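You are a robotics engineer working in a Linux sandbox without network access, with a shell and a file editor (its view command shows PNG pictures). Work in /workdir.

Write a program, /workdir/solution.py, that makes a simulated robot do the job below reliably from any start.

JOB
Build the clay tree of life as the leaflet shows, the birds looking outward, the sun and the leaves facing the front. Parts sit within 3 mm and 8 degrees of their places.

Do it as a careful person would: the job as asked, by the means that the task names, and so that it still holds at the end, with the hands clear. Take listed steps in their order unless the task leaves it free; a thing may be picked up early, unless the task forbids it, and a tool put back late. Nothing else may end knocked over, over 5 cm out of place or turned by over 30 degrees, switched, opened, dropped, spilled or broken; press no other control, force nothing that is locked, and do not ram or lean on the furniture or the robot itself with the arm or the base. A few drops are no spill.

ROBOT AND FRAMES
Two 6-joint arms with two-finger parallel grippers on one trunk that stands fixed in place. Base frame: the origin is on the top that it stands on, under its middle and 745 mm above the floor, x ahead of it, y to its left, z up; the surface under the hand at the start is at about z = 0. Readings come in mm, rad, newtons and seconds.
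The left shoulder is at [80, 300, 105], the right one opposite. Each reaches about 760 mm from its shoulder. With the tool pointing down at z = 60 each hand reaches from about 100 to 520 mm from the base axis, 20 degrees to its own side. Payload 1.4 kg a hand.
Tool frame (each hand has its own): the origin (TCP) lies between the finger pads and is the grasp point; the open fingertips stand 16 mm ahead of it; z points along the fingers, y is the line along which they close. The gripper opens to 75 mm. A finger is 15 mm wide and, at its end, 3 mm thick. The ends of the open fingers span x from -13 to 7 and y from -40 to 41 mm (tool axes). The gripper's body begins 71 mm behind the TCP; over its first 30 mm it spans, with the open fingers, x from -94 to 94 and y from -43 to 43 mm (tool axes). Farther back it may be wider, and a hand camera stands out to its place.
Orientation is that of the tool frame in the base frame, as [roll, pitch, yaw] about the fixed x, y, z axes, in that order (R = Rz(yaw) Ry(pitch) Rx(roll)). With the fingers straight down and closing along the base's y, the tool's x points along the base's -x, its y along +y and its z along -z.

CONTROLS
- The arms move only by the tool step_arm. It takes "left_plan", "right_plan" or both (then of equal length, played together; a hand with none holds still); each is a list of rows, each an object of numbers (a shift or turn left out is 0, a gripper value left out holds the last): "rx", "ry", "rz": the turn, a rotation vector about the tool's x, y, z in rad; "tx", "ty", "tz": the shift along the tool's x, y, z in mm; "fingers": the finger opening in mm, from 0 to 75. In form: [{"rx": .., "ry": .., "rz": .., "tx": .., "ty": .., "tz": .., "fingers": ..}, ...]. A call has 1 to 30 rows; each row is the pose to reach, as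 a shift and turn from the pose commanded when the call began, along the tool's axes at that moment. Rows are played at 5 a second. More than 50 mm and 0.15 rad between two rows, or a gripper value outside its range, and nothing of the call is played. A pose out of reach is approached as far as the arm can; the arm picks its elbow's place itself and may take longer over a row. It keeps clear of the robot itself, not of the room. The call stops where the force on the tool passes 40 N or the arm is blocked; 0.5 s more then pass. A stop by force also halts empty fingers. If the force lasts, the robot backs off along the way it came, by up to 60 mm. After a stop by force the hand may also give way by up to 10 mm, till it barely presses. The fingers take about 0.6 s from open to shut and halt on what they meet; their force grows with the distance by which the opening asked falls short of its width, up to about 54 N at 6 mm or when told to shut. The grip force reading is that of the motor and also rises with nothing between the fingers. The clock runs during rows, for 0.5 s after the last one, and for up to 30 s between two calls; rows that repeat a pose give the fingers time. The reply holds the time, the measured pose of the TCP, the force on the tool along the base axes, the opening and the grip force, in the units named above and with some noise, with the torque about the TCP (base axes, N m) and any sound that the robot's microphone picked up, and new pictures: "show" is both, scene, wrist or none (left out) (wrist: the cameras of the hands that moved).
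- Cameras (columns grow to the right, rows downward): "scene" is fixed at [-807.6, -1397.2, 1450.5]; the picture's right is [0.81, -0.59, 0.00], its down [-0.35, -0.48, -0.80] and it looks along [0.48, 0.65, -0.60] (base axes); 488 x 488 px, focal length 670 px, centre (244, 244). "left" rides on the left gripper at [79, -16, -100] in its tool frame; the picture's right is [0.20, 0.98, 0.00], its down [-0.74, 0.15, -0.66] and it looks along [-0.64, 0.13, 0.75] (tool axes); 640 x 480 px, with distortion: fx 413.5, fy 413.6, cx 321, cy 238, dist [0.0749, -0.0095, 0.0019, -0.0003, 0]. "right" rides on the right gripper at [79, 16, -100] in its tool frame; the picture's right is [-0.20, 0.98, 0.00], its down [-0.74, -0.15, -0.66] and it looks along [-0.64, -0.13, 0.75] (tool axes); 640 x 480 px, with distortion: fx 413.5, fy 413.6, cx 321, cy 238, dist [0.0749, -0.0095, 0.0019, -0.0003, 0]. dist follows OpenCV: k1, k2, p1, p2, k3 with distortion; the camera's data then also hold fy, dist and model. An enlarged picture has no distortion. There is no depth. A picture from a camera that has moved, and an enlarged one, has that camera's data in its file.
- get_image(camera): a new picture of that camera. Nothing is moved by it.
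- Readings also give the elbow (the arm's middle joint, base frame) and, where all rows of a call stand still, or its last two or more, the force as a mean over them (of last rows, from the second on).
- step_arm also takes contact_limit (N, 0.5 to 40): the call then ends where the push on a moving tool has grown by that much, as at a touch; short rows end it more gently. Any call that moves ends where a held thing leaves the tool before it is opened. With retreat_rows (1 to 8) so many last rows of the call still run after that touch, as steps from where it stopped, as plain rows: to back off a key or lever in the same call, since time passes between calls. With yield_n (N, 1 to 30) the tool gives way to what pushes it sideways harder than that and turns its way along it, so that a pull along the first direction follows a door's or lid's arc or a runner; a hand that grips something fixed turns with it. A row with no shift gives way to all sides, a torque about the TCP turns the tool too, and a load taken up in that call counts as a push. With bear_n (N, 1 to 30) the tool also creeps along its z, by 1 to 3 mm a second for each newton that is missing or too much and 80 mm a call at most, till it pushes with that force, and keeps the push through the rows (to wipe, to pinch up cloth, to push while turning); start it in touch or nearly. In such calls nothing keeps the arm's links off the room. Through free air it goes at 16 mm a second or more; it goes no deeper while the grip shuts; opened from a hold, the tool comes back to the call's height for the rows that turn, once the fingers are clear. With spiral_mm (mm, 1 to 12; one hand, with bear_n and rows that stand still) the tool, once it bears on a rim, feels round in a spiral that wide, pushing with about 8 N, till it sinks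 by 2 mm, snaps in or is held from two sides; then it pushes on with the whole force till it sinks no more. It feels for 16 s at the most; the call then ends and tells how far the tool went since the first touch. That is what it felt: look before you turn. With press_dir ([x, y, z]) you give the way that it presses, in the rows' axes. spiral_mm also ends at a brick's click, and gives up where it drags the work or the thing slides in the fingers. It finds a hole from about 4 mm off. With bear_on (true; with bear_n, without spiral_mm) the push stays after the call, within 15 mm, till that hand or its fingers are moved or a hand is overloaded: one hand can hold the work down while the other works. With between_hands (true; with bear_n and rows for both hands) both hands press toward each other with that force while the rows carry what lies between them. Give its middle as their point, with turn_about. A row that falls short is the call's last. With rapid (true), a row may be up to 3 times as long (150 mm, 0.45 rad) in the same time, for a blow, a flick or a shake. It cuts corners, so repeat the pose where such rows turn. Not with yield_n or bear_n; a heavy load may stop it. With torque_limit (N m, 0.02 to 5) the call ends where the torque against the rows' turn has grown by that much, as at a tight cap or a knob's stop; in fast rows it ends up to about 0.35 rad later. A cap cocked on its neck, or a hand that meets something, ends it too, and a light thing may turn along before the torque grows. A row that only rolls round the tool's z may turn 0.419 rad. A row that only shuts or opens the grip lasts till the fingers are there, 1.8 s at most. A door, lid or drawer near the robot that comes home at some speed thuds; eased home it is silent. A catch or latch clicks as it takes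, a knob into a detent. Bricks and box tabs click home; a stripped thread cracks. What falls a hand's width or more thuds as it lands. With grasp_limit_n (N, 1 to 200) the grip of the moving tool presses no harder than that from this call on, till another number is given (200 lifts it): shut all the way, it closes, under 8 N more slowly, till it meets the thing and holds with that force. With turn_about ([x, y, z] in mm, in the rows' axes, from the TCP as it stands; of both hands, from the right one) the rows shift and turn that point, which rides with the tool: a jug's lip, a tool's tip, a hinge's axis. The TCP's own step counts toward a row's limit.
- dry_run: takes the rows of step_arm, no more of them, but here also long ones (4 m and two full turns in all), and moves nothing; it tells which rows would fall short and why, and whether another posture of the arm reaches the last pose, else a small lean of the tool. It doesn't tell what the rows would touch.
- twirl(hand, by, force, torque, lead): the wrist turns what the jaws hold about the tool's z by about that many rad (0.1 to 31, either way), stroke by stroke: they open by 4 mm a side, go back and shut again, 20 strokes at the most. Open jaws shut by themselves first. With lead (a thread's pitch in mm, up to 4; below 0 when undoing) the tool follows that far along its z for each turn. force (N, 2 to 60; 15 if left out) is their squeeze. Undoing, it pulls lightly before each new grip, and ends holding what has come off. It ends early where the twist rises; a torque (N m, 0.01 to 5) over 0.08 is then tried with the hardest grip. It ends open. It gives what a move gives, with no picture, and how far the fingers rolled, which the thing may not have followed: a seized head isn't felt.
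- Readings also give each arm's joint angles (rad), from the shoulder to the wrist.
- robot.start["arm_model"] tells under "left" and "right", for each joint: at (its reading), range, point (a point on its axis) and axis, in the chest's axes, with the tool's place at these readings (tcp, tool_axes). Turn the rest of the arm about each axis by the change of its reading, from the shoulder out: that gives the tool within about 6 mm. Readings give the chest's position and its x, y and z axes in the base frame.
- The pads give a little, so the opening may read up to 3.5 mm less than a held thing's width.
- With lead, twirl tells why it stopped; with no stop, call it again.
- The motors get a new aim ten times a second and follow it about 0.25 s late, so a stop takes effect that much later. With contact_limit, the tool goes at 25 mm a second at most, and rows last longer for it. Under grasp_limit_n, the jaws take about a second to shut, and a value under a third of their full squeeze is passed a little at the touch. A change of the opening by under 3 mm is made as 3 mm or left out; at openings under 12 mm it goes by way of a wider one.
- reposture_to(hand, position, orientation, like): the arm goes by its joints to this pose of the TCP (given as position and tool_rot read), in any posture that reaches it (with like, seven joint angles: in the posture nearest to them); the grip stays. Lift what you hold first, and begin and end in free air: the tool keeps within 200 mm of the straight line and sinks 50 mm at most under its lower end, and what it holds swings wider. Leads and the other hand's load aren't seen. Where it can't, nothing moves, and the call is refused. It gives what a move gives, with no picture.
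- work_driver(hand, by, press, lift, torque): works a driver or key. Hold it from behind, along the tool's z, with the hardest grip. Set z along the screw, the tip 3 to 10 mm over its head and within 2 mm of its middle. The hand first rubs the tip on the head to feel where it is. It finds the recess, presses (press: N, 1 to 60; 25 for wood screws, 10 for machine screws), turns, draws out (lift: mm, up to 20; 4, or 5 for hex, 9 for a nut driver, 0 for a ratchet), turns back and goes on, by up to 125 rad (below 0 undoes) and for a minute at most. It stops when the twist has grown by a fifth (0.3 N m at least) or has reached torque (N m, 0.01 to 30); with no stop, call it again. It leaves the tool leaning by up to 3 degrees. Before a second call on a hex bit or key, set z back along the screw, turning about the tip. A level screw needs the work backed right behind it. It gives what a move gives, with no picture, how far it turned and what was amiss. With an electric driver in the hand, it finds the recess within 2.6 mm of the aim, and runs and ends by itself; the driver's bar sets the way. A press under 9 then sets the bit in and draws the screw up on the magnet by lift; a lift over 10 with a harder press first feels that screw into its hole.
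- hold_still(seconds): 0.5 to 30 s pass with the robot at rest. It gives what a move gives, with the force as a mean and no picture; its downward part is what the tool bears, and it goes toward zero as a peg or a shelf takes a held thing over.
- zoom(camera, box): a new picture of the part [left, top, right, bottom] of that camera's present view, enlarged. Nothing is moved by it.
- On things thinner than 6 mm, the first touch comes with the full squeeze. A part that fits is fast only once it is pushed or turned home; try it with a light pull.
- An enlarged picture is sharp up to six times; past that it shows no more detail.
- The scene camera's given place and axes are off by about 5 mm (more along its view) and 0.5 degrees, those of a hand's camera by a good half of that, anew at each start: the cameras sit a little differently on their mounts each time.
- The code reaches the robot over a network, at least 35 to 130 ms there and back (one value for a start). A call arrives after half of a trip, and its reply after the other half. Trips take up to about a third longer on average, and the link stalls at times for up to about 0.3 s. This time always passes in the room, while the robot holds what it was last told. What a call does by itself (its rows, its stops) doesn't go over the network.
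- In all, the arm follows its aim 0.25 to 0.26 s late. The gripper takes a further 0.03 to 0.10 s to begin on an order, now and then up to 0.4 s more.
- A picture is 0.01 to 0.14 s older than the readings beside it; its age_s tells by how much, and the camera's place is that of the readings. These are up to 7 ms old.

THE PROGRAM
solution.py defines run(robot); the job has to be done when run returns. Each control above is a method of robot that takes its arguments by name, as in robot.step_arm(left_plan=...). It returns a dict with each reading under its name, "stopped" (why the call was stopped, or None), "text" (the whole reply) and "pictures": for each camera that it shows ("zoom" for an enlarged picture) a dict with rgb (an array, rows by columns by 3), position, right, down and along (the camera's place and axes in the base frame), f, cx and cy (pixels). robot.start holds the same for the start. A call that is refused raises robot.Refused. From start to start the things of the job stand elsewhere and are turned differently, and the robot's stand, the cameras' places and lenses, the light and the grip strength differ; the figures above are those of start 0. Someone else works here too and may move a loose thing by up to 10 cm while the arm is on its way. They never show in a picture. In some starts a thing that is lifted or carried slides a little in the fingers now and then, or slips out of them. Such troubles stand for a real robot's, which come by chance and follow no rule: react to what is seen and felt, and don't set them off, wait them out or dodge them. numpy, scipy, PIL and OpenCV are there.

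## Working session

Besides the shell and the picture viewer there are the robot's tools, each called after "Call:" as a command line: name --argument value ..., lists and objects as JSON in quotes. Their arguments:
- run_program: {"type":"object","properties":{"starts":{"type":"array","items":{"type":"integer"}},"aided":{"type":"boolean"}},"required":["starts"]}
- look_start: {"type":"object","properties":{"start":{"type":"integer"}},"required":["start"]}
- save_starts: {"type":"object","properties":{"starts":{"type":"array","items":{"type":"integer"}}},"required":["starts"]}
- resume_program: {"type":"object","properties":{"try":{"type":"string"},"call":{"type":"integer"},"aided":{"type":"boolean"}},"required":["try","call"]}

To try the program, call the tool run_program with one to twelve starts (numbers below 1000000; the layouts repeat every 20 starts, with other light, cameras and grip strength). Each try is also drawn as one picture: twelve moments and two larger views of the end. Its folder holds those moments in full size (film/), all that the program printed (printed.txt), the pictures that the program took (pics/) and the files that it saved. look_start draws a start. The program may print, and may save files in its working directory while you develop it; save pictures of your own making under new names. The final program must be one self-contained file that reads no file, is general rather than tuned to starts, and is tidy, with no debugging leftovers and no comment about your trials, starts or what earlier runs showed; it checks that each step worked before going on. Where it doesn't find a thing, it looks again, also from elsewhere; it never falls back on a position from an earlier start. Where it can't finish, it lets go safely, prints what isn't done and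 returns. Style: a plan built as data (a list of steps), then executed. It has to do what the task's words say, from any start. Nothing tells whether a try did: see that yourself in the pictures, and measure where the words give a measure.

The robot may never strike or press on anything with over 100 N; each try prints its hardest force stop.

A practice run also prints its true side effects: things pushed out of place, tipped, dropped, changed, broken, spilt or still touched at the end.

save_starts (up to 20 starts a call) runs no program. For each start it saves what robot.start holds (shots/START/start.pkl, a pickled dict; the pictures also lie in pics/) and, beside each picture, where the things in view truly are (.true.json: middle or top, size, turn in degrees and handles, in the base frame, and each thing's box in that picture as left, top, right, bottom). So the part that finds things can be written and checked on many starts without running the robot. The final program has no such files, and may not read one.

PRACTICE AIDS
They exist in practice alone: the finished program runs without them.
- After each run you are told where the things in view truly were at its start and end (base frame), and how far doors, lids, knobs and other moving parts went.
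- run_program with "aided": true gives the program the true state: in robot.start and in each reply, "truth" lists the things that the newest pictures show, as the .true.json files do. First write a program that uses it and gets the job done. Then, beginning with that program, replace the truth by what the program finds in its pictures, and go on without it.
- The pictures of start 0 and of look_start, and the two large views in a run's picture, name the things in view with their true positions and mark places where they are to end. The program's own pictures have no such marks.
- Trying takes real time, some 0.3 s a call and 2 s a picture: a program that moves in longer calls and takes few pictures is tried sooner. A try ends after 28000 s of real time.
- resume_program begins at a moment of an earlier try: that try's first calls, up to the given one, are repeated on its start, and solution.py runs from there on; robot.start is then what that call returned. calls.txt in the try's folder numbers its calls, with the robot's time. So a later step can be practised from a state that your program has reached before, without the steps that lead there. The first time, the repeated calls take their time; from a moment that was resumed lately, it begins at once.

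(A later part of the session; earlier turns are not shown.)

```bash
cd /workdir; cat src/f_room.py src/g_plan.py src/h_carry.py
```

```text
# --------------------------------------------------------------------------- what is where, and ways round it

CLUTTER = 115.0     # mm to which things beside the work may reach


def arm_spheres(arm, postures, gap):
    """Centres (postures x spheres x 3) and radii of spheres that fill an arm; its base and upper arm come first."""
    tool, pivots, _ = arm.chain.forward(postures)
    weights = np.vstack([np.linspace(np.eye(6)[a], np.eye(6)[a + 1], n, endpoint=False)
                         for a, n in ((0, 2), (1, 6), (2, 6), (3, 2), (4, 1))])
    hand = hand_spheres(round(gap), arm.sign)
    if arm.held:
        hand = np.r_[hand, np.insert(arm.held.place(thinned(arm.held.shape.cloud, 9)), 3, 1, axis=1)]
    centres = np.concatenate([weights @ pivots, tool(hand[:, :3])], 1)
    return arm.calibration.base(centres), np.r_[[55] * 2, [42] * 6, [38] * 6, [42] * 3, hand[:, 3]]


class Thing:
    """A part, a rack or the trunk. Its place counts from its carrier: another thing, a hand, or else the mat."""

    def __init__(self, kind, place):
        self.kind, self.place, self.carrier, self.seat = kind, place, None, None

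    @property
    def shape(self):
        return SHAPES[self.kind]

    @property
    def pose(self):
        return self.carrier.pose * self.place if self.carrier else self.place

    def put(self, pose, carrier=None):
        self.carrier, self.place = carrier, carrier.pose.inverse() * pose if carrier else pose

    @property
    def cloud(self):
        return self.pose(self.shape.cloud)

    def box(self, margin):
        """The corners of a box round it."""
        return self.pose(list(product(*zip(self.shape.points.min(0) - margin, self.shape.points.max(0) + margin))))


class Room:
    """The things on the mat and round it, and the arms among them."""

    def __init__(self, arms):
        self.arms, self.things, self.racks, self.mat = arms, [], [], Thing('mat', Pose())
        self.floor = 175.0                            # the hands stay this high while the things' places are unknown
        self.area = np.array([[0, -500], [420, 500]])  # round it the leaflet leans and other things may stand
        self.chance = np.random.default_rng(0)

    def other(self, arm):
        return self.arms[arm is self.arms[0]]

    def obstacles(self, *without):
        standing = [t.cloud for t in self.things + self.racks if t not in without and t.carrier not in self.arms]
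        return cKDTree(np.vstack(standing + [-1e3 * Z]), balanced_tree=False)

    def screens(self, *without):
        """Everything that may hide something from a camera, as (shape, pose)."""
        hands = [(hand_shape(round(arm.gap), arm.sign), arm.pose) for arm in self.arms if arm not in without]
        return hands + [(t.shape, t.pose) for t in self.things + self.racks if t not in without]

    def clearance(self, arm, postures, obstacles, gap, company=True, sink=0):
        """How near an arm and what it holds come to anything at each posture.

        Without company the other arm doesn't count, and the mat counts as lower by sink.
        """
        postures = np.atleast_2d(postures)
        centres, radii = arm_spheres(arm, postures, gap)
        own = length(centres[:, 17:, None] - centres[:, None, :6]) - radii[17:, None] - radii[:6]
        free = own.min((1, 2)) - 15
        if company:
            other = self.other(arm)
            theirs, their_radii = arm_spheres(other, other.posture[None], other.gap)
            apart = (cdist(centres.reshape(-1, 3), theirs[0]) - their_radii).min(1).reshape(len(postures), -1)
            free = np.minimum(free, (apart - radii).min(1) - 25)
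        centres, radii = centres[:, 5:], radii[5:]
        near = obstacles.query(centres, distance_upper_bound=110)[0]
        x, y, z = np.moveaxis(centres, -1, 0)
        behind = .4 * z - .92 * (x - self.area[1, 0])
        beside = np.maximum(np.minimum(y - self.area[0, 1], self.area[1, 1] - y), z - CLUTTER)
        near[:, 3:] = np.min([near, z - self.floor + sink, behind, beside], 0)[:, 3:]
        return np.minimum(free, (near - radii).min(1))

    def way(self, arm, goal, gap, company=True):
        """Postures that lead to a goal well clear of everything, or None."""
        start, obstacles = arm.posture, self.obstacles()
        ends = np.minimum(self.clearance(arm, [start, goal], obstacles, gap, company) - 2, 25)

        def raised(posture, by):
            return np.clip(posture - np.array([0, 1.2, .3, 0, 0, 0]) * by / 500, arm.chain.low + .1, arm.chain.high)

        routes = [[start, raised(start, a), raised(goal, b), goal] for a, b in product((0, 30, 70, 130, 200), repeat=2)]
        routes.sort(key=lambda route: np.abs(np.diff(route, axis=0)).max(1).sum())
        for _ in range(120):
            middle = start + (goal - start) * self.chance.uniform(.2, .8, 6) + self.chance.normal(0, .25, 6)
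            middle = np.clip(raised(middle, 120), arm.chain.low + .1, arm.chain.high - .1)
            routes.append([start, raised(start, self.chance.uniform(0, 100)), middle,
                           raised(goal, self.chance.uniform(0, 100)), goal])
        for route in routes:
            postures = np.vstack([start] + [arm.between(a, b) for a, b in zip(route, route[1:])])
            gone = np.r_[0, np.cumsum(length(np.diff(arm.tool_at(postures).p, axis=0)))]
            needed = np.minimum(*(np.clip(end + .15 * away, np.minimum(end + .6 * away, 0), 25)
                                  for end, away in zip(ends, (gone, gone[-1] - gone))))
            if (self.clearance(arm, postures, obstacles, gap, company) >= needed).all():
                return postures[1:]
        return None

    def try_travel(self, arm, goal, fingers=OPEN):
        """Take an arm to a posture, if need be after getting the other one out of its way. False if no way is free."""
        gap = max(arm.gap, fingers or 0)
        way = self.way(arm, goal, gap)
        if way is None and self.way(arm, goal, gap, company=False) is not None:
            self.park(self.other(arm))
            way = self.way(arm, goal, gap)
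        if way is not None:
            arm.sweep(way, fingers)
        return way is not None

    def travel(self, arm, goal, fingers=None):
        if not self.try_travel(arm, goal, fingers):
            raise Setback(f'the {arm.side} arm finds no free way')

    def park(self, arm):
        """Fold an arm up high on its own side."""
        obstacles = self.obstacles()
        for swing, lean in product((.25, .6, 0, -.3), (-.35, -.6)):
            goal = np.array([swing * arm.sign * arm.chain.axes[0, 2], lean, 1.55, 1.25, np.pi / 2, 0])
            way = self.way(arm, goal, arm.gap) if self.clearance(arm, goal, obstacles, OPEN)[0] > 25 else None
            if way is not None:
                return arm.sweep(way)
        raise Setback(f'the {arm.side} arm cannot be put out of the way')

    def tour(self, arm, spots, need, count):
        """Take a camera to high places, each chosen to show the spots that most need it; need is used up."""
        postures = self.chance.uniform([-.6, -.7, .8, 1.0, 1.0, -1.9], [1.2, .7, 2.0, 1.46, 2.14, 1.9], (2500, 6))
        postures[:, 0] *= -arm.sign * arm.chain.axes[0, 2]
        postures = postures[arm.tool_at(postures).p[:, 2] > 190]
        postures = postures[self.clearance(arm, postures, self.obstacles(), OPEN) > 22]
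        cameras = arm.tool_at(postures) * arm.calibration.mount
        local = cameras.inverse()(spots)
        column, row = (local[..., k] / np.maximum(local[..., 2], 1) for k in (0, 1))
        free = (row > -.52) & (np.abs(column) < np.interp(row, (-.24, -.05, .3, .31), (.7, .2, .2, -1)))
        worth = free * np.minimum((330 / length(local)) ** 2 * cameras.p[:, 2:] / length(local), .7)
        for _ in range(count):
            k = np.argmax(worth @ need * (1 - .06 * np.abs(postures - arm.posture).max(1)))
            if self.try_travel(arm, postures[k]):
                need *= 1 - worth[k]
                yield arm.look()
            worth[k] = 0

    def view(self, arm, target, distances, cost, avoid=()):
        """Take a hand's camera to where it sees a point best; cost rates the lines of sight. False if none will do.

        avoid lists postures of the other arm that must stay free and must not block the view.
        """
        yaw, pitch, roll, row, distance = combinations(range(-180, 180, 15), range(-10, 60, 10), (-25, 0, 25),
                                                       (-.45, -.2, .05), distances)
        turns, mount = hand_turn(yaw, pitch, roll), arm.calibration.mount
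        sight = rotated(turns @ mount.R, unit(np.outer(row, Y) + Z)) * distance[:, None]
        postures, miss = arm.solve(Pose(target - sight - turns @ mount.p, turns))
        rating = cost(sight) + np.abs(roll) / 100 + .3 * np.abs(postures - arm.posture).max(1)
        obstacles, other = self.obstacles(), self.other(arm)
        theirs, their_radii = arm_spheres(other, np.reshape(avoid, (-1, 6)) if len(avoid) else other.posture[None],
                                          other.gap)
        theirs, their_radii = theirs.reshape(-1, 3), np.tile(their_radii, len(theirs))
        for k in [k for k in np.argsort(rating) if miss[k] < 1][:400]:
            line = target - np.outer(np.arange(35, distance[k] - 40, 5), unit(sight[k]))
            centres, radii = arm_spheres(arm, postures[k][None], OPEN)
            if (obstacles.query(line)[0].min() < 7 or (cdist(line, theirs) - their_radii).min() < 7
                    or (cdist(centres[0], theirs) - their_radii - radii[:, None]).min() < 55
                    or self.clearance(arm, postures[k], obstacles, OPEN, company=False)[0] < 20):
                continue
            if self.try_travel(arm, postures[k]):
                return True
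        return False


# --------------------------------------------------------------------------- the job as data

# A grip: the height on the part at which the fingers close, how far toward their tips that lies, the part's width
# there, and the ways that the fingers may point round the part's axis (0 closes along its y) and roll.
Grip = namedtuple('Grip', 'height depth width yaws rolls', defaults=[range(-180, 180, 15), (0,)])
# A kind of part: its main colour, the turns about its axis that leave it as it was, its peg's length, its grips.
Kind = namedtuple('Kind', 'colour spins peg grips')
ROUND, TWO_FACED, ONE_WAY = range(-180, 180, 15), (0, 180), (0,)
ACROSS_LIMBS = (-120, -105, -90, -75, -60, -50, 50, 60, 75, 90, 105, 120)
KINDS = {
    'trunk': Kind('clay', ONE_WAY, 0, []),
    'long bough': Kind('teal', TWO_FACED, 0, [Grip(15, 9, 37, ACROSS_LIMBS)]),
    'short bough': Kind('teal', TWO_FACED, 0, [Grip(15, 9, 37, ACROSS_LIMBS)]),
    'bead': Kind('purple', ROUND, 0, [Grip(20, 2, 41)]),
    'sun': Kind('gold', ONE_WAY, 0, [Grip(47, 0, 12, (-90, 90))]),
    'bird': Kind('blue', ONE_WAY, 14, [Grip(18, 3, 22, (-90, 90), (0, -6, 6))]),
    'pink flower': Kind('pink', ROUND, 14, [Grip(19, 3, 33)]),
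    'yellow flower': Kind('yellow', ROUND, 14, [Grip(19, 3, 33)]),
    'holder': Kind('orange', ROUND, 14, [Grip(19.5, 10, 24.5)]),
    'pear': Kind('lime', ROUND, 14, [Grip(15, 6, 24)]),
    'apple': Kind('red', ROUND, 14, [Grip(15.5, 5, 25.5)]),
    'leaf': Kind('green', TWO_FACED, 14, [Grip(18.5, 3, 22, (0, 180)), Grip(24, 3, 9, (-90, 90))]),
    'candle': Kind('white', ROUND, 0, [Grip(48, 0, 14)]),
}

# A step of the leaflet: which part goes onto which, where its origin ends in that one's frame (x to the back, y to
# the left), the height of the hole's mouth or the post's top in that frame, and the part's turn (a bird's beak
# points along -y).
Step = namedtuple('Step', 'name kind onto at mouth yaw', defaults=[0])
PLAN = [
    Step('pear', 'pear', 'trunk', (-32, 40, 22), 22),
    Step('apple', 'apple', 'trunk', (-32, -40, 22), 22),
    Step('long bough', 'long bough', 'trunk', (0, 0, 60), 162),
    Step('left leaf', 'leaf', 'long bough', (0, 56, 22), 22),
    Step('right leaf', 'leaf', 'long bough', (0, -56, 22), 22),
    Step('left pink flower', 'pink flower', 'long bough', (0, 102, 32), 32),
    Step('right pink flower', 'pink flower', 'long bough', (0, -102, 32), 32),
    Step('left holder', 'holder', 'long bough', (0, 148, 52), 52),
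    Step('right holder', 'holder', 'long bough', (0, -148, 52), 52),
    Step('bead', 'bead', 'trunk', (0, 0, 82), 162),
    Step('short bough', 'short bough', 'trunk', (0, 0, 122), 162),
    Step('sun', 'sun', 'trunk', (0, 0, 144), 162),
    Step('left yellow flower', 'yellow flower', 'short bough', (0, 50, 28), 28),
    Step('right yellow flower', 'yellow flower', 'short bough', (0, -50, 28), 28),
    Step('left bird', 'bird', 'short bough', (0, 94, 46), 46, 180),
    Step('right bird', 'bird', 'short bough', (0, -94, 46), 46),
    Step('left candle', 'candle', 'left holder', (0, 0, 9), 22),
    Step('right candle', 'candle', 'right holder', (0, 0, 9), 22),
]


# --------------------------------------------------------------------------- choosing how to carry a part

BACK_OFF = 48.0     # mm along the fingers between a grip and where the hand starts for it
HOVER = 12.0        # mm over a hole or a post at which a part arrives
SLACK = 14.0        # mm by which the fingers open wider than a part
DROP = 1.5          # mm over its seat at which a part is let go
LIFT = 28.0         # mm that free a part from a rack's hole or stub

# How a part is carried: how hard that is, the part, the arm, the tool's pose in the part's frame, the part's width
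# there, and the arm's postures before it takes the part and over the seat.
Carry = namedtuple('Carry', 'cost thing arm grasp width start arrival')


class Seat:
    """Where a part is to end: its pose in its support's frame, and how far above that it begins to engage."""

    def __init__(self, support, place, rise, peg):
        self.support, self.place, self.rise = support, place, rise
        self.mouth = place.p + (rise - peg) * Z

    def pose(self, height=0.0):
        return self.support.pose * self.place.shifted(height * Z)


def along_fingers(tool, by):
    return tool.shifted(by * tool.up)


@lru_cache(None)
def grasps_of(grip, spins):
    """The tool's poses in a part's frame for a grip, how awkward each is, and which two of them are as good as one."""
    yaw, pitch, roll = combinations(grip.yaws, range(0, 85, 5), grip.rolls)
    turns = hand_turn(yaw, pitch, roll)
    spin = wrap(yaw - yaw[:, None], 360)
    alike = (pitch == pitch[:, None]) & (roll == roll[:, None]) & np.isin(spin, wrap(np.array(spins), 360))
    awkward = np.abs(pitch - 20) / 25 + np.abs(roll) / 10
    return Pose(grip.height * Z - turns @ [-1, 0, grip.depth], turns), awkward, alike


def efforts(room, arm, pose, grasps, width, rise, cloud):
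    """How hard it is to take or leave a part at a pose with each of some grasps (inf: it can't be done).

    Also gives the postures with the hand drawn back along its fingers, and with the part lifted by rise.
    What the part stands on may be nearly touched, the rest of the cloud needs more room.
    """
    tools, under = pose * grasps, length(cloud - pose.p) < 24
    surroundings = [cKDTree(np.vstack([points, -1e3 * Z]), balanced_tree=False) for points in (cloud[~under], cloud[under])]
    postures, miss = zip(*(arm.solve(goal) for goal in (along_fingers(tools, -BACK_OFF), tools, tools.shifted(rise * Z))))
    back, at, lifted = postures = np.array(postures)
    margin = np.minimum(postures - arm.chain.low, arm.chain.high - postures).min((0, 2))
    cost = 12 * np.maximum(.2 - margin, 0) + 2 * (np.maximum(at[:, 1] - .8, 0) + np.maximum(.9 - at[:, 2], 0))
    cost[np.max(miss, 0) > .3] = np.inf
    stations = [(back, share, min(width + SLACK, OPEN)) for share in (0, .3, .65, 1)]
    stations += [(lifted, share, width) for share in np.linspace(0, 1, int(rise / 15) + 2)]
    for obstacles, least, enough, sink in zip(surroundings, (2.5, .5), (14, 5), (12, 0)):
        free = np.full(len(cost), np.inf)
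        for end, share, gap in stations:
            k = np.flatnonzero((cost < np.inf) & (free > least))
            if len(k):
                free[k] = np.minimum(free[k], room.clearance(arm, at[k] + share * (end[k] - at[k]), obstacles, gap,
                                                             company=False, sink=sink))
        cost += np.where(free > least, 2.5 * np.maximum(1 - free / enough, 0), np.inf)
    return cost, back, lifted


def plan_carry(room, thing, start, seat):
    """The arm and grip that can best take a part from a pose to a seat."""
    kind, obstacles, best = KINDS[thing.kind], room.obstacles(thing), Carry(np.inf, thing, *[None] * 5)
    for arm, grip in product(room.arms, kind.grips):
        grasps, awkward, alike = grasps_of(grip, kind.spins)
        lift = thing.seat.rise + HOVER if thing.seat else LIFT
        taking, before, _ = efforts(room, arm, start, grasps, grip.width, lift, obstacles.data)
        if (taking + awkward).min() >= best.cost:
            continue
        giving, _, over = efforts(room, arm, seat.pose(DROP), grasps, grip.width, seat.rise + HOVER, obstacles.data)
        cameras = (seat.pose(seat.rise) * grasps)(arm.calibration.mount.p)
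        sight = np.linspace(seat.support.pose(seat.mouth), cameras, 24)[6:]
        giving += 2 * (obstacles.query(sight, distance_upper_bound=4)[0].min(0) < 4)
        cost = np.where(alike, (taking + awkward)[:, None] + giving + .3 * np.abs(before[:, None] - over).max(2), np.inf)
        cost += length(seat.pose().p - start.p) / 120
        a, b = np.unravel_index(cost.argmin(), cost.shape)
        if cost[a, b] < best.cost:
            best = Carry(cost[a, b], thing, arm, grasps[a], grip.width, before[a], over[b])
    return best


def stops_for(room, thing):
    """Seats on which a part may stand for a while: empty holes of the racks, or else the bare mat."""
    kind, footprints = KINDS[thing.kind], cKDTree(room.obstacles(thing, *room.racks).data[:, :2])
    if kind.peg:
        places = [(rack, RACK_TOP * Z) for rack in room.racks
                  if rack.kind == 'peg rack' and footprints.query(rack.pose.p[:2])[0] > 30]
    else:
        footprints = cKDTree(room.obstacles(thing).data[:, :2])
        spots = combinations(*(np.arange(low + 30, high - 30, 30) for low, high in zip(footprints.mins, footprints.maxes)), [0]).T
        places = [(room.mat, spot) for spot in spots if footprints.query(spot[:2])[0] > 45]
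    places.sort(key=lambda place: length(place[0].pose(place[1]) - 280 * X))
    for (support, at), yaw in product(places, (0, 180)[:3 - min(len(kind.spins), 2)]):
        yield Seat(support, Pose(at, about(Z, yaw - support.pose.yaw)), kind.peg, kind.peg)


def plan_detour(room, thing, seat):
    """A place to set a part down, from which another grip or the other arm can take it on, and the carry there."""
    options = []
    for stop in islice(stops_for(room, thing), 40):
        onward = plan_carry(room, thing, stop.pose(), seat)
        carry = plan_carry(room, thing, thing.pose, stop) if onward.cost < np.inf else onward
        if carry.cost < np.inf:
            options.append((carry.cost + onward.cost, stop, carry))
        if len(options) == 5:
            break
    if not options:
        raise Setback(f'no grip brings the {thing.kind} to its place')
    return min(options, key=lambda option: option[0])[1:]
```

```bash
cd /workdir; cat src/i_find.py src/j_work.py src/k_job.py
```

```text
# --------------------------------------------------------------------------- finding the things

CELL = np.array([4.0, 4.0, 6.0])
CORNER, CELLS = np.array([120.0, -540.0, 2.0]), (100, 282, 13)
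BARE = len(COLOURS)
FOUND, CERTAIN = .36, .55      # scores of a fit


def paint_maps(picture):
    """For every second pixel: its likeness to each paint, and last to the bare mat or table."""
    rgb = cv2.resize(picture.rgb, None, fx=.5, fy=.5, interpolation=cv2.INTER_AREA)
    maps = likeness(rgb[:, :, None], np.arange(len(COLOURS)))
    bare = np.maximum(maps[..., WHITE], maps[..., WOOD] * (np.ptp(rgb, axis=2) < .62 * rgb.max(2)))
    narrow = cv2.morphologyEx(rgb[..., 2], cv2.MORPH_TOPHAT, cv2.getStructuringElement(cv2.MORPH_ELLIPSE, (17, 17)))
    maps[..., WHITE] *= np.clip(narrow / (rgb[..., 2] + 1) * 8 - .4, 0, 1)     # the mat is white too, but wide
    return np.dstack([maps, bare]).astype(np.float32)


class Volume:
    """For each cell of the space over the mat: how well all pictures agree that it has each paint."""

    def __init__(self, pictures):
        cells = (CORNER + np.moveaxis(np.indices(CELLS), 0, -1) * CELL).reshape(-1, 3)
        total, weight = np.zeros((len(cells), BARE + 1), np.float32), np.zeros(len(cells), np.float32)
        for picture in pictures:
            k = np.flatnonzero(picture.shows(cells))
            u, v = (picture.project(cells[k]) / 2).astype(int).T
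            near = np.minimum((350 / length(cells[k] - picture.camera.p)) ** 2, 1).astype(np.float32)
            total[k] += paint_maps(picture)[v, u] * near[:, None]
            weight[k] += near
        self.paints = (total / (weight[:, None] + .6)).reshape(*CELLS, -1).transpose(3, 2, 0, 1).copy()

    def places(self, shape, attitudes, count=8):
        """Where a shape, in one of some attitudes, best has its paints inside and not round it: the best poses."""
        points, faces = shape.scatter(150)
        paints, normals = shape.paint[faces], shape.normals[faces]
        probes = np.stack([points - 2 * normals, points + 9 * normals])
        useful = (cKDTree(shape.cloud).query(probes[1])[0] > 6) & ~np.isin(paints, (WOOD, DARK))
        padded, scores = np.pad(self.paints, ((0, 0), (0, 0), (50, 50), (50, 50))), []
        for attitude in attitudes:
            cells = np.round((attitude(probes[:, useful]) - CORNER * Z) / CELL).astype(int) + [50, 50, 0]
            held = ((cells[..., 2] >= 0) & (cells[..., 2] < CELLS[2])).all(0)
            inside, outside = (np.mean([padded[paint, z, x:x + CELLS[0], y:y + CELLS[1]] for paint, (x, y, z)
                                        in zip(paints[useful][held], side[held])], 0) for side in cells)
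            scores.append(inside - outside)
        best, which, found = np.max(scores, 0), np.argmax(scores, 0), []
        for _ in range(count):
            x, y = np.unravel_index(best.argmax(), best.shape)
            found.append(attitudes[which[x, y]].shifted((CORNER + CELL * [x, y, 0]) * [1, 1, 0]))
            best[max(x - 5, 0):x + 6, max(y - 5, 0):y + 6] = -1
        return found

    def bare_until(self, area, side):
        """How far the table beside an area is bare, to the right (0) or to the left (1)."""
        (near, right), (far, left) = np.clip((area - CORNER[:2]) // CELL[:2], 0, CELLS[:2]).astype(int)
        strips = (self.paints[BARE, 0, near:far] > .3).mean(0) > .6
        outward = strips[left:] if side else strips[:right][::-1]
        return area[side, 1] + (2 * side - 1) * CELL[1] * np.argmin(np.r_[outward, False])


def attitudes_of(kind):
    """The ways that a kind of thing stands at the origin."""
    spins = len(KINDS[kind].spins)
    step = np.clip(200 / length(SHAPES[kind].points[:, :2]).max(), 2, 15)
    yaws = [0] if spins > 2 else np.arange(0, 360 / spins, step)
    return [Pose((RACK_TOP if KINDS[kind].peg else 0) * Z, about(Z, yaw)) for yaw in yaws]


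def best_views(pictures, shape, pose, count=5):
    """The pictures that show a thing whole and from nearest."""
    points = pose(shape.cloud[::40])
    worth = [picture.shows(points).mean() ** 2 / length(points.mean(0) - picture.camera.p) for picture in pictures]
    return [pictures[k] for k in np.argsort(worth)[::-1][:count] if worth[k] > .3 * max(worth)]


def fit_in(pictures, kind, pose, doubt=5.0):
    """The fit of a thing in the pictures that show it best."""
    shape, lean = SHAPES[kind], 1 if pose.tilt < 5 else 10
    spread = doubt, doubt, lean, lean, lean, 10 if len(KINDS[kind].spins) < 3 else lean
    return Fit(best_views(pictures, shape, pose), shape, pose, spread, search=1.6 * doubt)


def overlaps(thing, others):
    return any(cKDTree(other.cloud).query(thing.cloud[::10])[0].mean() < 7 for other in others
               if length(other.pose.p - thing.pose.p) < 200)


def find_trunk(pictures, volume):
    """The trunk, turned so that its two holes are in front; None if it doesn't show."""
    shape = SHAPES['trunk']
    best = max((fit_in(pictures, 'trunk', pose) for pose in volume.places(shape, attitudes_of('trunk'), 2)),
               key=lambda fit: fit.score)
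    if best.score < FOUND:
        return None

    def holes(pose):
        views = best_views(pictures, shape, pose, 6)
        return sum(Fit(views, shape, pose, (1, 1, .3, .1, .1, .1), search=0, focus=(np.array(step.at), 6)).score
                   for step in PLAN[:2])

    return max((best.pose * Pose(R=about(Z, yaw)) for yaw in (0, 180)), key=holes)


def find_parts(pictures, volume, wanted, known):
    """Things of the wanted kinds (kind: how many) that are none of the known ones."""
    found = []
    for kind, count in wanted.items():
        fits = []
        for pose in volume.places(SHAPES[kind], attitudes_of(kind), 30 if kind == 'candle' else 6) if count else ():
            if sum(fit.score > CERTAIN for fit in fits) < count and not overlaps(Thing(kind, pose), known + found):
                fits.append(fit_in(pictures, kind, pose))
        for fit in sorted(fits, key=lambda fit: -fit.score):
            thing = Thing(kind, fit.pose)
            if fit.score > FOUND and sum(t.kind == kind for t in found) < count and not overlaps(thing, known + found):
                found.append(thing)
    return found


def racks_under(things):
    """The racks' pieces under the parts that stand in them, each in line with the next."""
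    racked = [t for t in things if t.pose.tilt < 20 and (KINDS[t.kind].peg or t.kind == 'candle')]
    racks = []
    for thing in racked:
        line = min((t.pose.p - thing.pose.p for t in racked if t is not thing), key=length, default=Y)
        racks.append(Thing('peg rack' if KINDS[thing.kind].peg else 'candle rack',
                           Pose(thing.pose.p * [1, 1, 0], about(Z, np.degrees(np.arctan2(-line[0], line[1]))))))
    return racks


class Survey:
    """Pictures of the whole mat from both hands, which also serve to calibrate the arms."""

    SPOTS = combinations(range(205, 500, 30), range(-500, 520, 40), (0, 60)).T

    def __init__(self, room):
        self.room, self.shots = room, {arm: [] for arm in room.arms}
        self.need = {arm: np.where(self.SPOTS[:, 1] * arm.sign > -110, 1, .2) for arm in room.arms}

    def take(self, count):
        room, low = self.room, self.room.floor
        for arm in room.arms:
            room.park(arm)
        room.floor = max([175] + [t.cloud[:, 2].max() for t in room.things if t.carrier not in room.arms])
        try:
            for arm in [arm for arm in room.arms if not arm.held]:
                self.tour(arm, count)
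                room.park(arm)
        finally:
            room.floor = low

    def tour(self, arm, count):
        calibration, new = arm.calibration, not arm.calibration.samples
        for picture in self.room.tour(arm, self.SPOTS, self.need[arm], count):
            seen = camera_over_grid(picture, .1 if new else .03)
            self.shots[arm].append((picture, arm.motors, arm.play, seen))
            if seen:
                calibration.samples.append((arm.motors, arm.play, seen.p, seen.R))
        if len(calibration.samples) < 5:
            calibration.samples.clear()
            raise Setback(f"the {arm.side} camera saw too little of the mat's grid")
        if new:
            calibration.find_mount([shot[0] for shot in self.shots[arm][:5]], arm.sign)
            calibration.first_fit()
        calibration.fit()

    def pictures(self, *arms):
        """The pictures, each at its camera's place as the grid shows it, or else as the arm tells it."""
        placed = []
        for arm in arms or self.room.arms:
            for picture, motors, play, seen in self.shots[arm]:
                camera = arm.calibration.camera(motors, play)
                shift = np.r_[wrap((seen.p - camera.p)[:2], GRID), seen.p[2] - camera.p[2]] if seen else np.full(3, np.inf)
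                trusted = length(shift) < 4 and camera.angle_to(seen) < .8
                picture.camera = Pose(camera.p + shift, seen.R) if trusted else camera
                picture.hands = [(hand_shape(OPEN, arm.sign), arm.calibration.mount.inverse())]
                placed.append(picture)
        return placed

    def match_frames(self):
        """Each arm knows the grid only to within whole squares: make both see the trunk in one place."""
        left, right = (find_trunk(views, Volume(views)) for views in map(self.pictures, self.room.arms))
        if left and right:
            self.room.arms[1].calibration.slide(np.round((left.p - right.p)[:2] / GRID) * GRID)
        return bool(left and right)


# --------------------------------------------------------------------------- taking and seating a part

GRIP_FORCE = 20.0     # N
SEEN = .25            # the least score of a fit in a close look
CUBE = combinations(*[(-1, 1)] * 3).T


class Lost(Setback):
    """A thing is not where it was thought to be."""


def close_look(room, arm, thing, spread, search=8.0):
    """The fit of a thing in an enlarged picture from one hand."""
    return Fit([arm.look_at(thing.box(search + 4))], thing.shape, thing.pose, spread, room.screens(thing, arm), search)


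def take(room, carry):
    """Grip a part and lift it clear."""
    arm, thing = carry.arm, carry.thing
    room.travel(arm, carry.start, min(carry.width + SLACK, OPEN))
    seen = close_look(room, arm, thing, (3, 3, .8, 1.5, 1.5, 4))
    if seen.score < SEEN:
        raise Lost(f'the {thing.kind} is not where it was')
    thing.put(seen.pose, thing.carrier)
    arm.settle(along_fingers(thing.pose * carry.grasp, -22), 3)
    arm.settle(thing.pose * carry.grasp, 1.3)
    arm.set_fingers(0, grasp_limit_n=GRIP_FORCE)
    if not -6 < arm.gap - carry.width < 4:
        raise Lost(f'the fingers did not close on the {thing.kind}')
    rise = (thing.seat.rise + HOVER if thing.seat else LIFT) * (thing.pose.up if thing.pose.tilt < 20 else Z)
    thing.put(thing.pose, arm)
    arm.held, thing.seat = thing, None
    arm.inch(arm.pose.shifted(rise), 2, learn=False)
    seen = close_look(room, arm, thing, (2, 2, 2, 3, 3, 3), 5)
    if seen.score < SEEN:
        raise Lost(f'the {thing.kind} is not in the hand')
    thing.put(seen.pose, arm)


class Placing:
    """Brings the part in a hand onto a seat, while the other hand's camera watches from the side."""

    def __init__(self, room, carry, seat):
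        self.room, self.carry, self.seat = room, carry, seat
        self.arm, self.watcher, self.thing = carry.arm, room.other(carry.arm), carry.thing
        self.offset = np.zeros(3)     # from where the arm takes itself to be, to where it is seen beside the seat

    @property
    def mouth(self):
        return self.seat.support.pose(self.seat.mouth)

    @property
    def standing(self):
        """The part's pose in the seat's frame."""
        return self.seat.pose().inverse() * self.thing.pose.shifted(self.offset)

    def aim(self, height):
        """The tool's pose that has the part at a height over the seat."""
        spins, spin = np.array(KINDS[self.thing.kind].spins), self.standing.yaw
        if len(spins) < 3:
            spin = spins[np.abs(wrap(spins - spin, 360)).argmin()]
        return (self.seat.pose(height) * Pose(R=about(Z, spin)) * self.thing.place.inverse()).shifted(-self.offset)

    def arrive(self):
        room, arm, arrival = self.room, self.arm, self.carry.arrival
        room.travel(arm, arrival)
        own = unit((self.mouth - arm.tool_at(arrival)(arm.calibration.mount.p)) * [1, 1, 0])

        def cost(sight):
            slope = np.degrees(np.arcsin(-unit(sight)[:, 2]))
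            return 4 * np.abs(unit(sight * [1, 1, 0]) @ own) ** 2 + np.abs(slope - 22) / 15 + length(sight) / 200

        low = arm.solve(self.aim(0), arrival)[0]
        stations = [arrival, low, arm.solve(along_fingers(self.aim(0), -BACK_OFF), low)[0]]
        if not room.view(self.watcher, self.mouth, (220, 280, 350, 430), cost, stations):
            raise Setback('the other hand finds no place to watch from')
        if np.abs(arm.posture - arrival).max() > .1:
            room.travel(arm, arrival)

    def sight(self, doubt=4.0):
        """Measure the part against its seat in a picture from each hand."""
        room, thing, support, pictures, shifts = self.room, self.thing, self.seat.support, [], []
        foot = thing.pose.p + self.offset
        framed = np.r_[self.mouth + 24 * CUBE, foot + 12 * Z + 24 * CUBE]
        for arm in (self.arm, self.watcher):
            picture = arm.look_at(framed)
            seen = Fit([picture], support.shape, support.pose, (4, 4, 4, .4, .4, .4), room.screens(support, arm),
                       2 * doubt, (self.seat.mouth, 45))
            if seen.score < SEEN:
                raise Lost(f'the {support.kind} is not where it was')
            shifts.append(self.mouth - seen.pose(self.seat.mouth))
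            pictures.append(picture.taken_from(picture.camera.shifted(shifts[-1])))
        self.offset = shifts[0]
        tool = self.arm.pose.shifted(self.offset)
        hand = hand_shape(round(self.arm.gap), self.arm.sign), tool
        seen = Fit(pictures, thing.shape, tool * thing.place, (3, 3, 3, 3, 3, 3),
                   room.screens(thing, *room.arms) + [hand], doubt)
        if seen.score < SEEN:
            raise Lost(f'the {thing.kind} is not in the hand')
        thing.place = tool.inverse() * seen.pose

    def line_up(self):
        """Hold the part just over the mouth."""
        self.sight(5)
        for within in (.5, .5, .6, .7, .8, 1.0):
            self.arm.settle(self.aim(self.seat.rise + 3.5), .7)
            self.sight(2.5)
            if length(self.standing.p[:2]) < within and self.standing.tilt < 2:
                return

    def enter(self):
        for _ in range(4):
            self.line_up()
            self.arm.inch(self.aim(self.seat.rise - 7), .9, learn=False)
            self.sight(4)
            if self.standing.p[2] < self.seat.rise - 4 and length(self.standing.p[:2]) < 2:
                return
            self.arm.inch(self.aim(self.seat.rise + HOVER), learn=False)
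        raise Setback(f'the {self.thing.kind} does not go onto its seat')

    def let_go(self):
        arm, thing, seat = self.arm, self.thing, self.seat
        arm.inch(self.aim(DROP), 2, learn=False)
        spin = self.standing.yaw
        arm.set_fingers(min(self.carry.width + SLACK, OPEN))
        arm.held, thing.seat = None, seat
        thing.put(seat.pose() * Pose(R=about(Z, spin)), seat.support)
        arm.inch(along_fingers(arm.pose, -BACK_OFF), 3.5, learn=False)

    def run(self):
        self.arrive()
        if self.seat.rise:
            self.enter()
        self.let_go()


# --------------------------------------------------------------------------- the whole job

class Job:
    def __init__(self, robot):
        self.room = Room([Arm(robot, side) for side in ('left', 'right')])
        self.built = {}

    def survey(self):
        """Find the trunk and every part that is not on the tree."""
        room, survey = self.room, Survey(self.room)
        for count in (12, 5, 5):
            survey.take(count)
            if 'trunk' not in self.built and not survey.match_frames():
                continue
            pictures = survey.pictures()
            volume = Volume(pictures)
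            place = find_trunk(pictures, volume)
            if not place:
                continue
            trunk = self.built.setdefault('trunk', Thing('trunk', place))
            trunk.put(Pose(place.p * [1, 1, 0], about(Z, place.yaw)))
            known = list(self.built.values()) + [arm.held for arm in room.arms if arm.held]
            wanted = Counter(step.kind for step in PLAN) - Counter(thing.kind for thing in known)
            loose = find_parts(pictures, volume, wanted, known)
            room.things = known + loose
            if len(loose) == wanted.total():
                break
        if not room.racks and room.things:
            room.racks, room.floor = racks_under(room.things), 0
            cloud = room.obstacles().data[:-1, :2]
            room.area = np.array([cloud.min(0), cloud.max(0) + [15, 0]])
            room.area[:, 1] = [volume.bare_until(room.area, side) for side in (0, 1)]

    def seat_of(self, step):
        peg = KINDS[step.kind].peg
        return Seat(self.built[step.onto], Pose(step.at, about(Z, step.yaw)), step.mouth - step.at[2] + peg, peg)

    def carry_out(self, step):
        room, seat = self.room, self.seat_of(step)
        loose = [t for t in room.things if t.kind == step.kind and t not in self.built.values()]
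        if not loose:
            raise Lost(f'no {step.kind} is to be seen')
        carry = min((plan_carry(room, thing, thing.pose, seat) for thing in loose), key=lambda carry: carry.cost)
        if carry.cost == np.inf:
            stop, carry = plan_detour(room, min(loose, key=lambda t: length(t.pose.p - seat.pose().p)), seat)
            take(room, carry)
            Placing(room, carry, stop).run()
            carry = plan_carry(room, carry.thing, carry.thing.pose, seat)
        take(room, carry)
        Placing(room, carry, seat).run()
        self.built[step.name] = carry.thing
```

```bash
cd /workdir; for f in build.sh go.sh hooks.py x_go.py fits.py refine.py vt.py t_plan.py; do echo "### $f"; cat dev/$f; done
```

```text
### build.sh
#!/bin/sh
# build.sh [experiment.py] : with an experiment the dev hooks are added
cd /workdir
if [ -n "$1" ]; then cat src/*.py dev/hooks.py "$@" > solution.py; else cat src/*.py > solution.py; fi
python3 -m py_compile solution.py
### go.sh
#!/bin/sh
# go.sh LAST [RUN/state_N.pkl]
cd /workdir; echo "LAST=$1; RESUME='$2'" > /tmp/cfg.py; dev/build.sh /tmp/cfg.py ${X:-dev/x_go.py}
### hooks.py


# ======== dev hooks (never in the final program)
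import pickle, time, traceback, io, glob, os
LOG=[]; CALLS=[0]; T0=time.time()
class Counting:
    def __init__(s,robot): s.r=robot; s.start=robot.start; s.Refused=robot.Refused
    def __getattr__(s,name):
        if name.startswith('__'): raise AttributeError(name)
        f=getattr(s.r,name)
        def call(**kw):
            CALLS[0]+=1; r=f(**kw); s.clock=r.get('clock')
            extra=[l for l in r['text'].split('\n') if not l.startswith(('clock','left','right','chest','picture'))]
            if name not in('get_image','zoom') and extra: note('text',name,extra)
            return r
        return call
_txt=[]
def note(*a):
    f=lambda x: np.array2string(x,precision=1,suppress_small=True,max_line_width=200,separator=' ').replace('[ ','[').replace('  ',' ') if isinstance(x,np.ndarray) else f'{x:.2f}' if isinstance(x,(float,np.floating)) else str(x)
    _txt.append(f'[{CALLS[0]}] '+' '.join(map(f,a)))
def flush():
    open('log.txt','w').write('\n'.join(_txt)+'\n'); pickle.dump(LOG,open('log.pkl','wb'))
_placed=Arm.placed
def placed(self,data):
    p=_placed(self,data); p.call=CALLS[0]
    LOG.append(dict(t='pic',call=CALLS[0],side=self.side,data={k:v for k,v in data.items() if k!='rgb'},p=p.camera.p,R=p.camera.R,tp=self.pose.p,tR=self.pose.R,gap=self.gap,motors=self.motors,play=self.play,cmd=self.chain.solve(self.command,self.motors)[0]))
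    return p
Arm.placed=placed
_name=lambda s:next((k for k,v in SHAPES.items() if v is s),None) or next((('hand',g,sd) for sd in(1,-1) for g in range(80) if (g,sd) in _hands and _hands[g,sd] is s),None)
_hands={}; _hs=hand_shape
def hand_shape(g,sd): _hands[int(g),sd]=_hs(g,sd); return _hands[int(g),sd]
_pp=lambda P:(P.p,P.R)
_fit=Fit.__init__; QUIET=[False]
def fit_init(self,pictures,shape,guess,spread,others=(),search=4.0,focus=WHOLE):
    _fit(self,pictures,shape,guess,spread,others,search,focus)
    LOG.append(dict(t='fit',call=CALLS[0],kind=_name(shape),pics=[(getattr(p,'call',None),_pp(p.camera),[(_name(s),_pp(q)) for s,q in p.hands]) for p in pictures],guess=_pp(guess),pose=_pp(self.pose),spread=spread,search=search,focus=focus,score=self.score,scores=self.scores,others=[(_name(s),_pp(q)) for s,q in others],quiet=QUIET[0]))
    if not QUIET[0]: note(f' fit#{len(LOG)-1}',_name(shape),'/'.join(f'{s:.2f}' for s in self.scores),'d',self.pose(focus[0])-guess(focus[0]),np.degrees(turn_vector(self.pose.R@guess.R.T)))
Fit.__init__=fit_init
def after(cls,name,what):
    f=getattr(cls,name)
    def g(self,*a,**k):
        r=f(self,*a,**k); note(*what(self,r,*a,**k)); return r
    setattr(cls,name,g)
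after(Arm,'inch',lambda s,r,g,*a,**k:('  inch',s.side,'off',r,'deg',float(s.pose.angle_to(g)),'F',np.array(s.reply[s.side+'_force'])))
after(Arm,'set_fingers',lambda s,r,o,**k:('  fingers',o,'gap',s.gap,'force',s.reply[s.side+'_grip_force']))
after(Placing,'sight',lambda s,r,*a:(' SIGHT xy',s.standing.p[:2],'over',s.standing.p[2]-s.seat.rise,'lean',np.degrees(s.standing.up[:2]),'yaw',s.standing.yaw,'offset',s.offset,'gap',s.arm.gap))
after(Placing,'arrive',lambda s,r:(' watcher at',s.watcher.pose(s.watcher.calibration.mount.p)-s.mouth,'own',s.arm.pose(s.arm.calibration.mount.p)-s.mouth))
_take=take
def take(room,c):
    yw=lambda g:round(np.degrees(np.arctan2(-g.R[0,1],g.R[1,1]))); g=c.thing.pose*c.grasp
    note('TAKE',c.thing.kind,c.thing.pose.p,c.arm.side,'yaw',yw(g),'->',yw(c.arm.tool_at(c.arrival)),'pitch',round(np.degrees(np.arccos(-c.grasp.up[2]))),'cost',c.cost); _take(room,c)
_survey=Job.survey
def survey(self,*a,**k):
    QUIET[0]=True
    try: return _survey(self,*a,**k)
    finally:
        QUIET[0]=False
        for t in self.room.things:
            if t not in self.built.values() or t.kind=='trunk': note('  found',t.kind,t.pose.p,'yaw',t.pose.yaw,'tilt',t.pose.tilt)
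        note('area',self.room.area)
Job.survey=survey
class _P(pickle.Pickler):
    def persistent_id(s,o):
        if isinstance(o,Counting): return 'robot'
        if isinstance(o,type) and globals().get(o.__name__) is o and o.__module__==Job.__module__: return o.__name__
        if isinstance(o,np.ndarray) and o.ndim==3 and o.dtype==np.uint8: return 'rgb'
def save_state(job,name):
    with open(f'state_{name}.pkl','wb') as f: _P(f).dump((CALLS[0],job))
    note('STATE',name,'call',CALLS[0],'real',round(time.time()-T0)); flush()
def load_state(path,robot):
    u=pickle.Unpickler
    class U(u):
        def persistent_load(s,k): return robot if k=='robot' else np.zeros((480,640,3),np.uint8) if k=='rgb' else globals()[k]
    CALLS[0],job=U(open(path,'rb')).load(); return job
### x_go.py
def run(robot):
    robot=Counting(robot)
    try:
        if RESUME: job=load_state('/workdir/runs/'+RESUME,robot)
        else:
            job=Job(robot)
            for a in job.room.arms: a.anchor()
            job.survey(); save_state(job,'0')
        for n,step in enumerate(PLAN[:LAST]):
            if step.name not in job.built:
                note('STEP',step.name); job.carry_out(step); save_state(job,str(n+1))
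    except Exception: note(traceback.format_exc()); print(traceback.format_exc()[-600:])
    flush()
### fits.py
# fits.py RUN SIZE idx... : draw logged fits
from vt import *
def shape_of(n): return SHAPES[n] if isinstance(n,str) else hand_shape(n[1],n[2])
def load_fit(L,run,i):
    e=L[i]; pics=[]
    for call,cam,hands in e['pics']:
        pe=[x for x in L if x['t']=='pic' and x['call']==call][0]; p=picture(run,pe); p.camera=Pose(*cam); p.hands=[(shape_of(n),Pose(*q)) for n,q in hands]; pics.append(p)
    return e,pics,shape_of(e['kind']),[(shape_of(n),Pose(*q)) for n,q in e['others'] if n]
if __name__=='__main__':
    run=sys.argv[1]; L=runlog(run); ims=[]
    for a in sys.argv[3:]:
        e,pics,S,others=load_fit(L,run,int(a.rstrip('wr')))
        if 'r' in a:
            f=Fit(pics,S,Pose(*e['guess']),e['spread'],others,e['search'],e['focus']); e=dict(e,pose=(f.pose.p,f.pose.R),scores=f.scores)
        for p,s in zip(pics,e['scores']): ims.append(draw(p,[(S,Pose(*e['pose']))],others,f"{a} {s:.2f}",crop='w' not in a,size=int(sys.argv[2]),focus=e['focus']))
    mont(ims,1520)
### refine.py
# offline fit of the tunable numbers (those with a decimal point) of a shape expression to pictures
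from vt import *
import re,vt
NUM=re.compile(r'(?<![\w.])\d+\.\d+')
def refine(src,groups,reaches=(6,4,3,3,2,2),sigma=1.5,make=None,count=700):
    keys=list(dict.fromkeys(NUM.findall(src))); x0=np.array(list(map(float,keys))); x=x0.copy(); n=len(x)
    def text(x,f=repr): return NUM.sub(lambda m:f(float(x[keys.index(m.group())])),src)
    def build(x,g):
        return eval('('+text(x)+')',dict(vars(vt),**g.get('env',{})))
    for g in groups: g.setdefault('guess',g['pose']); g['cam0']=[p.camera for p in g['pictures']]
    N=n+sum(6+2*len(g['pictures']) for g in groups); drift=np.zeros(N)
    prior=[np.full(n,sigma)]
    for g in groups: prior+=[np.r_[g['spread'][:3],np.radians(g['spread'][3:])],np.full(2*len(g['pictures']),g.get('shift',1e-3))]
    prior=1/np.concatenate(prior)**2
    for reach in reaches:
        A=[];b=[];w=[];at=n; cache={}
        for g in groups:
            key=repr(g.get('env'))
            if key not in cache:
                s=build(x,g); cache[key]=s,np.stack([(build(x+.01*np.eye(n)[i],g).points-s.points)/.01 for i in range(n)],-1)
            s,D=cache[key]; g['shape']=s; g['at']=at; fo=g.get('focus',WHOLE)
            for k,p in enumerate(g['pictures']):
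                o=Outline(p,s,g['pose'],g.get('others',()),fo,count)
                if len(o.uv)<8: continue
                off,sure=find_edges(p,o,reach); sl=edge_slopes(p,o,g['pose'],fo[0]); a=np.zeros((len(off),N))
                dP=D[o.ends[:,0]]*(1-o.share[...,None])+D[o.ends[:,1]]*o.share[...,None]
                a[:,:n]=np.einsum('ij,ijk->ik',sl[:,:3]@g['pose'].R,dP); a[:,at:at+6]=sl; a[:,at+6+2*k:at+8+2*k]=-sl[:,:3]@p.camera.R[:,:2]
                A.append(a);b.append(off);w.append(sure*min(1,150/len(off)))
            at+=6+2*len(g['pictures'])
        A,b,w=map(np.concatenate,(A,b,w)); st=np.zeros(N)
        for sc in reach*np.array([.6,.4,.3,.3]):
            W=A.T*w/(sc+(b-A@st)**2/sc)**2; H=W@A+np.diag(prior); st=np.linalg.solve(H,W@b-prior*drift)
        drift+=st; x=x+st[:n]
        for g in groups:
            at=g['at']; fo=g.get('focus',WHOLE); g['pose']=g['pose'].turned(turn(st[at+3:at+6]),g['pose'](fo[0])).shifted(st[at:at+3])
            for k,p in enumerate(g['pictures']): p.camera=p.camera.shifted(p.camera.R[:,:2]@st[at+6+2*k:at+8+2*k])
    sd=np.sqrt(np.diag(np.linalg.inv(H))[:n]); r=b-A@st
    print('rms',round(float(np.sqrt((w*np.minimum(r**2,4)).sum()/w.sum())),2),'|',' '.join(f'{k}>{v:.2f}'+('?' if e>.3 else '') for k,v,e in zip(keys,x,sd)))
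    for g in groups: g['shape']=build(x,g)
    return text(x,lambda v:f'{v:.2f}')
### vt.py
# dev helpers: load src, draw fits
import glob,pickle,sys,time
from PIL import Image
for _f in sorted(glob.glob('/workdir/src/[a-y]_*.py')): exec(compile(open(_f).read(),_f,'exec'))
np.set_printoptions(precision=2,suppress=True,linewidth=190)
def views(run): return {v['i']:v for v in pickle.load(open(f'/tmp/views_{run}.pkl','rb'))}
def pic(v): return Picture(v['rgb'],(v['f'],v['fy']),(v['cx'],v['cy']),Pose(v['p'],v['R']))
def draw(p,things,others=(),label='',crop=True,size=370,flip=True,focus=None):
    im=np.ascontiguousarray(np.clip(p.rgb,0,255).astype(np.uint8)); os_=[Outline(p,s,T,others,focus or WHOLE,250) for s,T in things]
    uv=np.concatenate([o.uv for o in os_]) if os_ else np.zeros((0,2))
    lo,hi=np.zeros(2),p.size*1.
    if crop and len(uv): lo=np.maximum(uv.min(0)-20,0); hi=np.minimum(uv.max(0)+20,p.size)
    lo=lo.astype(int); hi=hi.astype(int); k=size/max(hi-lo) if crop else size/p.size[0]
    im=cv2.resize(im[lo[1]:hi[1],lo[0]:hi[0]],None,fx=k,fy=k,interpolation=cv2.INTER_CUBIC if k>1 else cv2.INTER_AREA)
    for o in os_:
        if not len(o.uv): continue
        off,sure=find_edges(p,o,2)
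        for u,e,s in zip((o.uv-lo)*k,off,sure):
            cv2.circle(im,(int(u[0]*16-8),int(u[1]*16-8)),12,(0,255,0) if abs(e)<1.2 and s>.1 else (255,255,0) if s>.1 else (255,0,255),-1,cv2.LINE_AA,4)
    if flip: im=np.ascontiguousarray(im[::-1,::-1])
    cv2.putText(im,label,(3,12),0,.42,(255,255,255),1); return im
def mont(ims,W=1500,out='/tmp/m.png'):
    x=y=h=0; M=np.zeros((8000,W,3),np.uint8)
    for i in ims:
        if x+i.shape[1]>W: x=0;y+=h;h=0
        M[y:y+i.shape[0],x:x+i.shape[1]]=i; x+=i.shape[1]+2; h=max(h,i.shape[0]+2)
    Image.fromarray(M[:y+h]).save(out)
TRUE=dict(left={'holder':(245,288,25),'pink flower':(245,346,25),'yellow flower':(245,404,25),'candle':(245,462,9),'leaf':(330,289,25),'bird':(330,347,25),'pear':(330,404,25),'bead':(330,462,9),'long bough':(460,315,9),'trunk':(330,95,9)},
 right={'holder':(330,-226,25),'pink flower':(330,-168,25),'yellow flower':(245,-168,25),'candle':(245,-342,9),'leaf':(245,-283,25),'bird':(245,-225,25),'apple':(330,-284,25),'sun':(330,-342,9),'short bough':(460,-260,9),'trunk':(330,95,9)})
import os,json
def runlog(run):
    L=pickle.load(open(f'/workdir/runs/{run}/log.pkl','rb')); P=[e for e in L if e['t']=='pic']
    F=sorted(glob.glob(f'/workdir/runs/{run}/pics/*.png'),key=lambda f:int(os.path.basename(f).split('_')[0]))
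    for e,f in zip(P[::-1],F[::-1]): e['file']=f
    return L
def rgb_of(run,e):
    return np.array(Image.open(e['file']).convert('RGB'))
def picture(run,e): 
    p=Picture.of(dict(e['data'],rgb=rgb_of(run,e)),Pose(e['p'],e['R'])); p.call=e['call']; return p
### t_plan.py
import sys; sys.path.insert(0,'/workdir/dev')
from fake import *
import vt; exec(open('/workdir/dev/stub.py').read())
robot=Fake(); arms=[Arm(robot,s) for s in('left','right')]; room=Room(arms); stub_room(room)
for a in arms: a.calibration.values[20]=-9/15; a.calibration.slide([0,0])
named={'trunk':room.things[9]}
def show(name,c,seat,dt):
    g=c.grasp; z=g.up; pitch=np.degrees(np.arccos(-z[2])); yw=lambda g:round(np.degrees(np.arctan2(-g.R[0,1],g.R[1,1]))); th=c.thing
    ob=room.obstacles(th); e=c.arm.tool_at(c.arrival).shifted(-(seat.rise+HOVER)*Z)
    fr=[round(room.clearance(c.arm,c.arm.solve(P)[0],ob,c.width+SLACK,company=False)[0],1) for P in (th.pose*g,e)]
    print(f'{name:20}{c.cost:.1f}',th.pose.p[:2].round(),c.arm.side,'yaw',yw(th.pose*g),'->',yw(e),'pitch',round(pitch),'roll',round(np.degrees(np.arcsin(g.R[2,1]))),'w',c.width,'free',*fr,round(dt,1))
for st in PLAN:
    seat=Seat(named[st.onto],Pose(st.at,about(Z,st.yaw)),st.mouth-st.at[2]+KINDS[st.kind].peg,KINDS[st.kind].peg); t=time.time()
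    cs=[plan_carry(room,th,th.pose,seat) for th in room.things if th.kind==st.kind and not th.seat]; c=min(cs,key=lambda c:c.cost); th=c.thing
    if c.cost==np.inf:
        stop,c=plan_detour(room,th,seat); show(' detour',c,stop,time.time()-t); th.put(stop.pose()); c=plan_carry(room,th,th.pose,seat)
    show(st.name,c,seat,time.time()-t)
    th.put(seat.pose(),seat.support); th.seat=seat; named[st.name]=th
```

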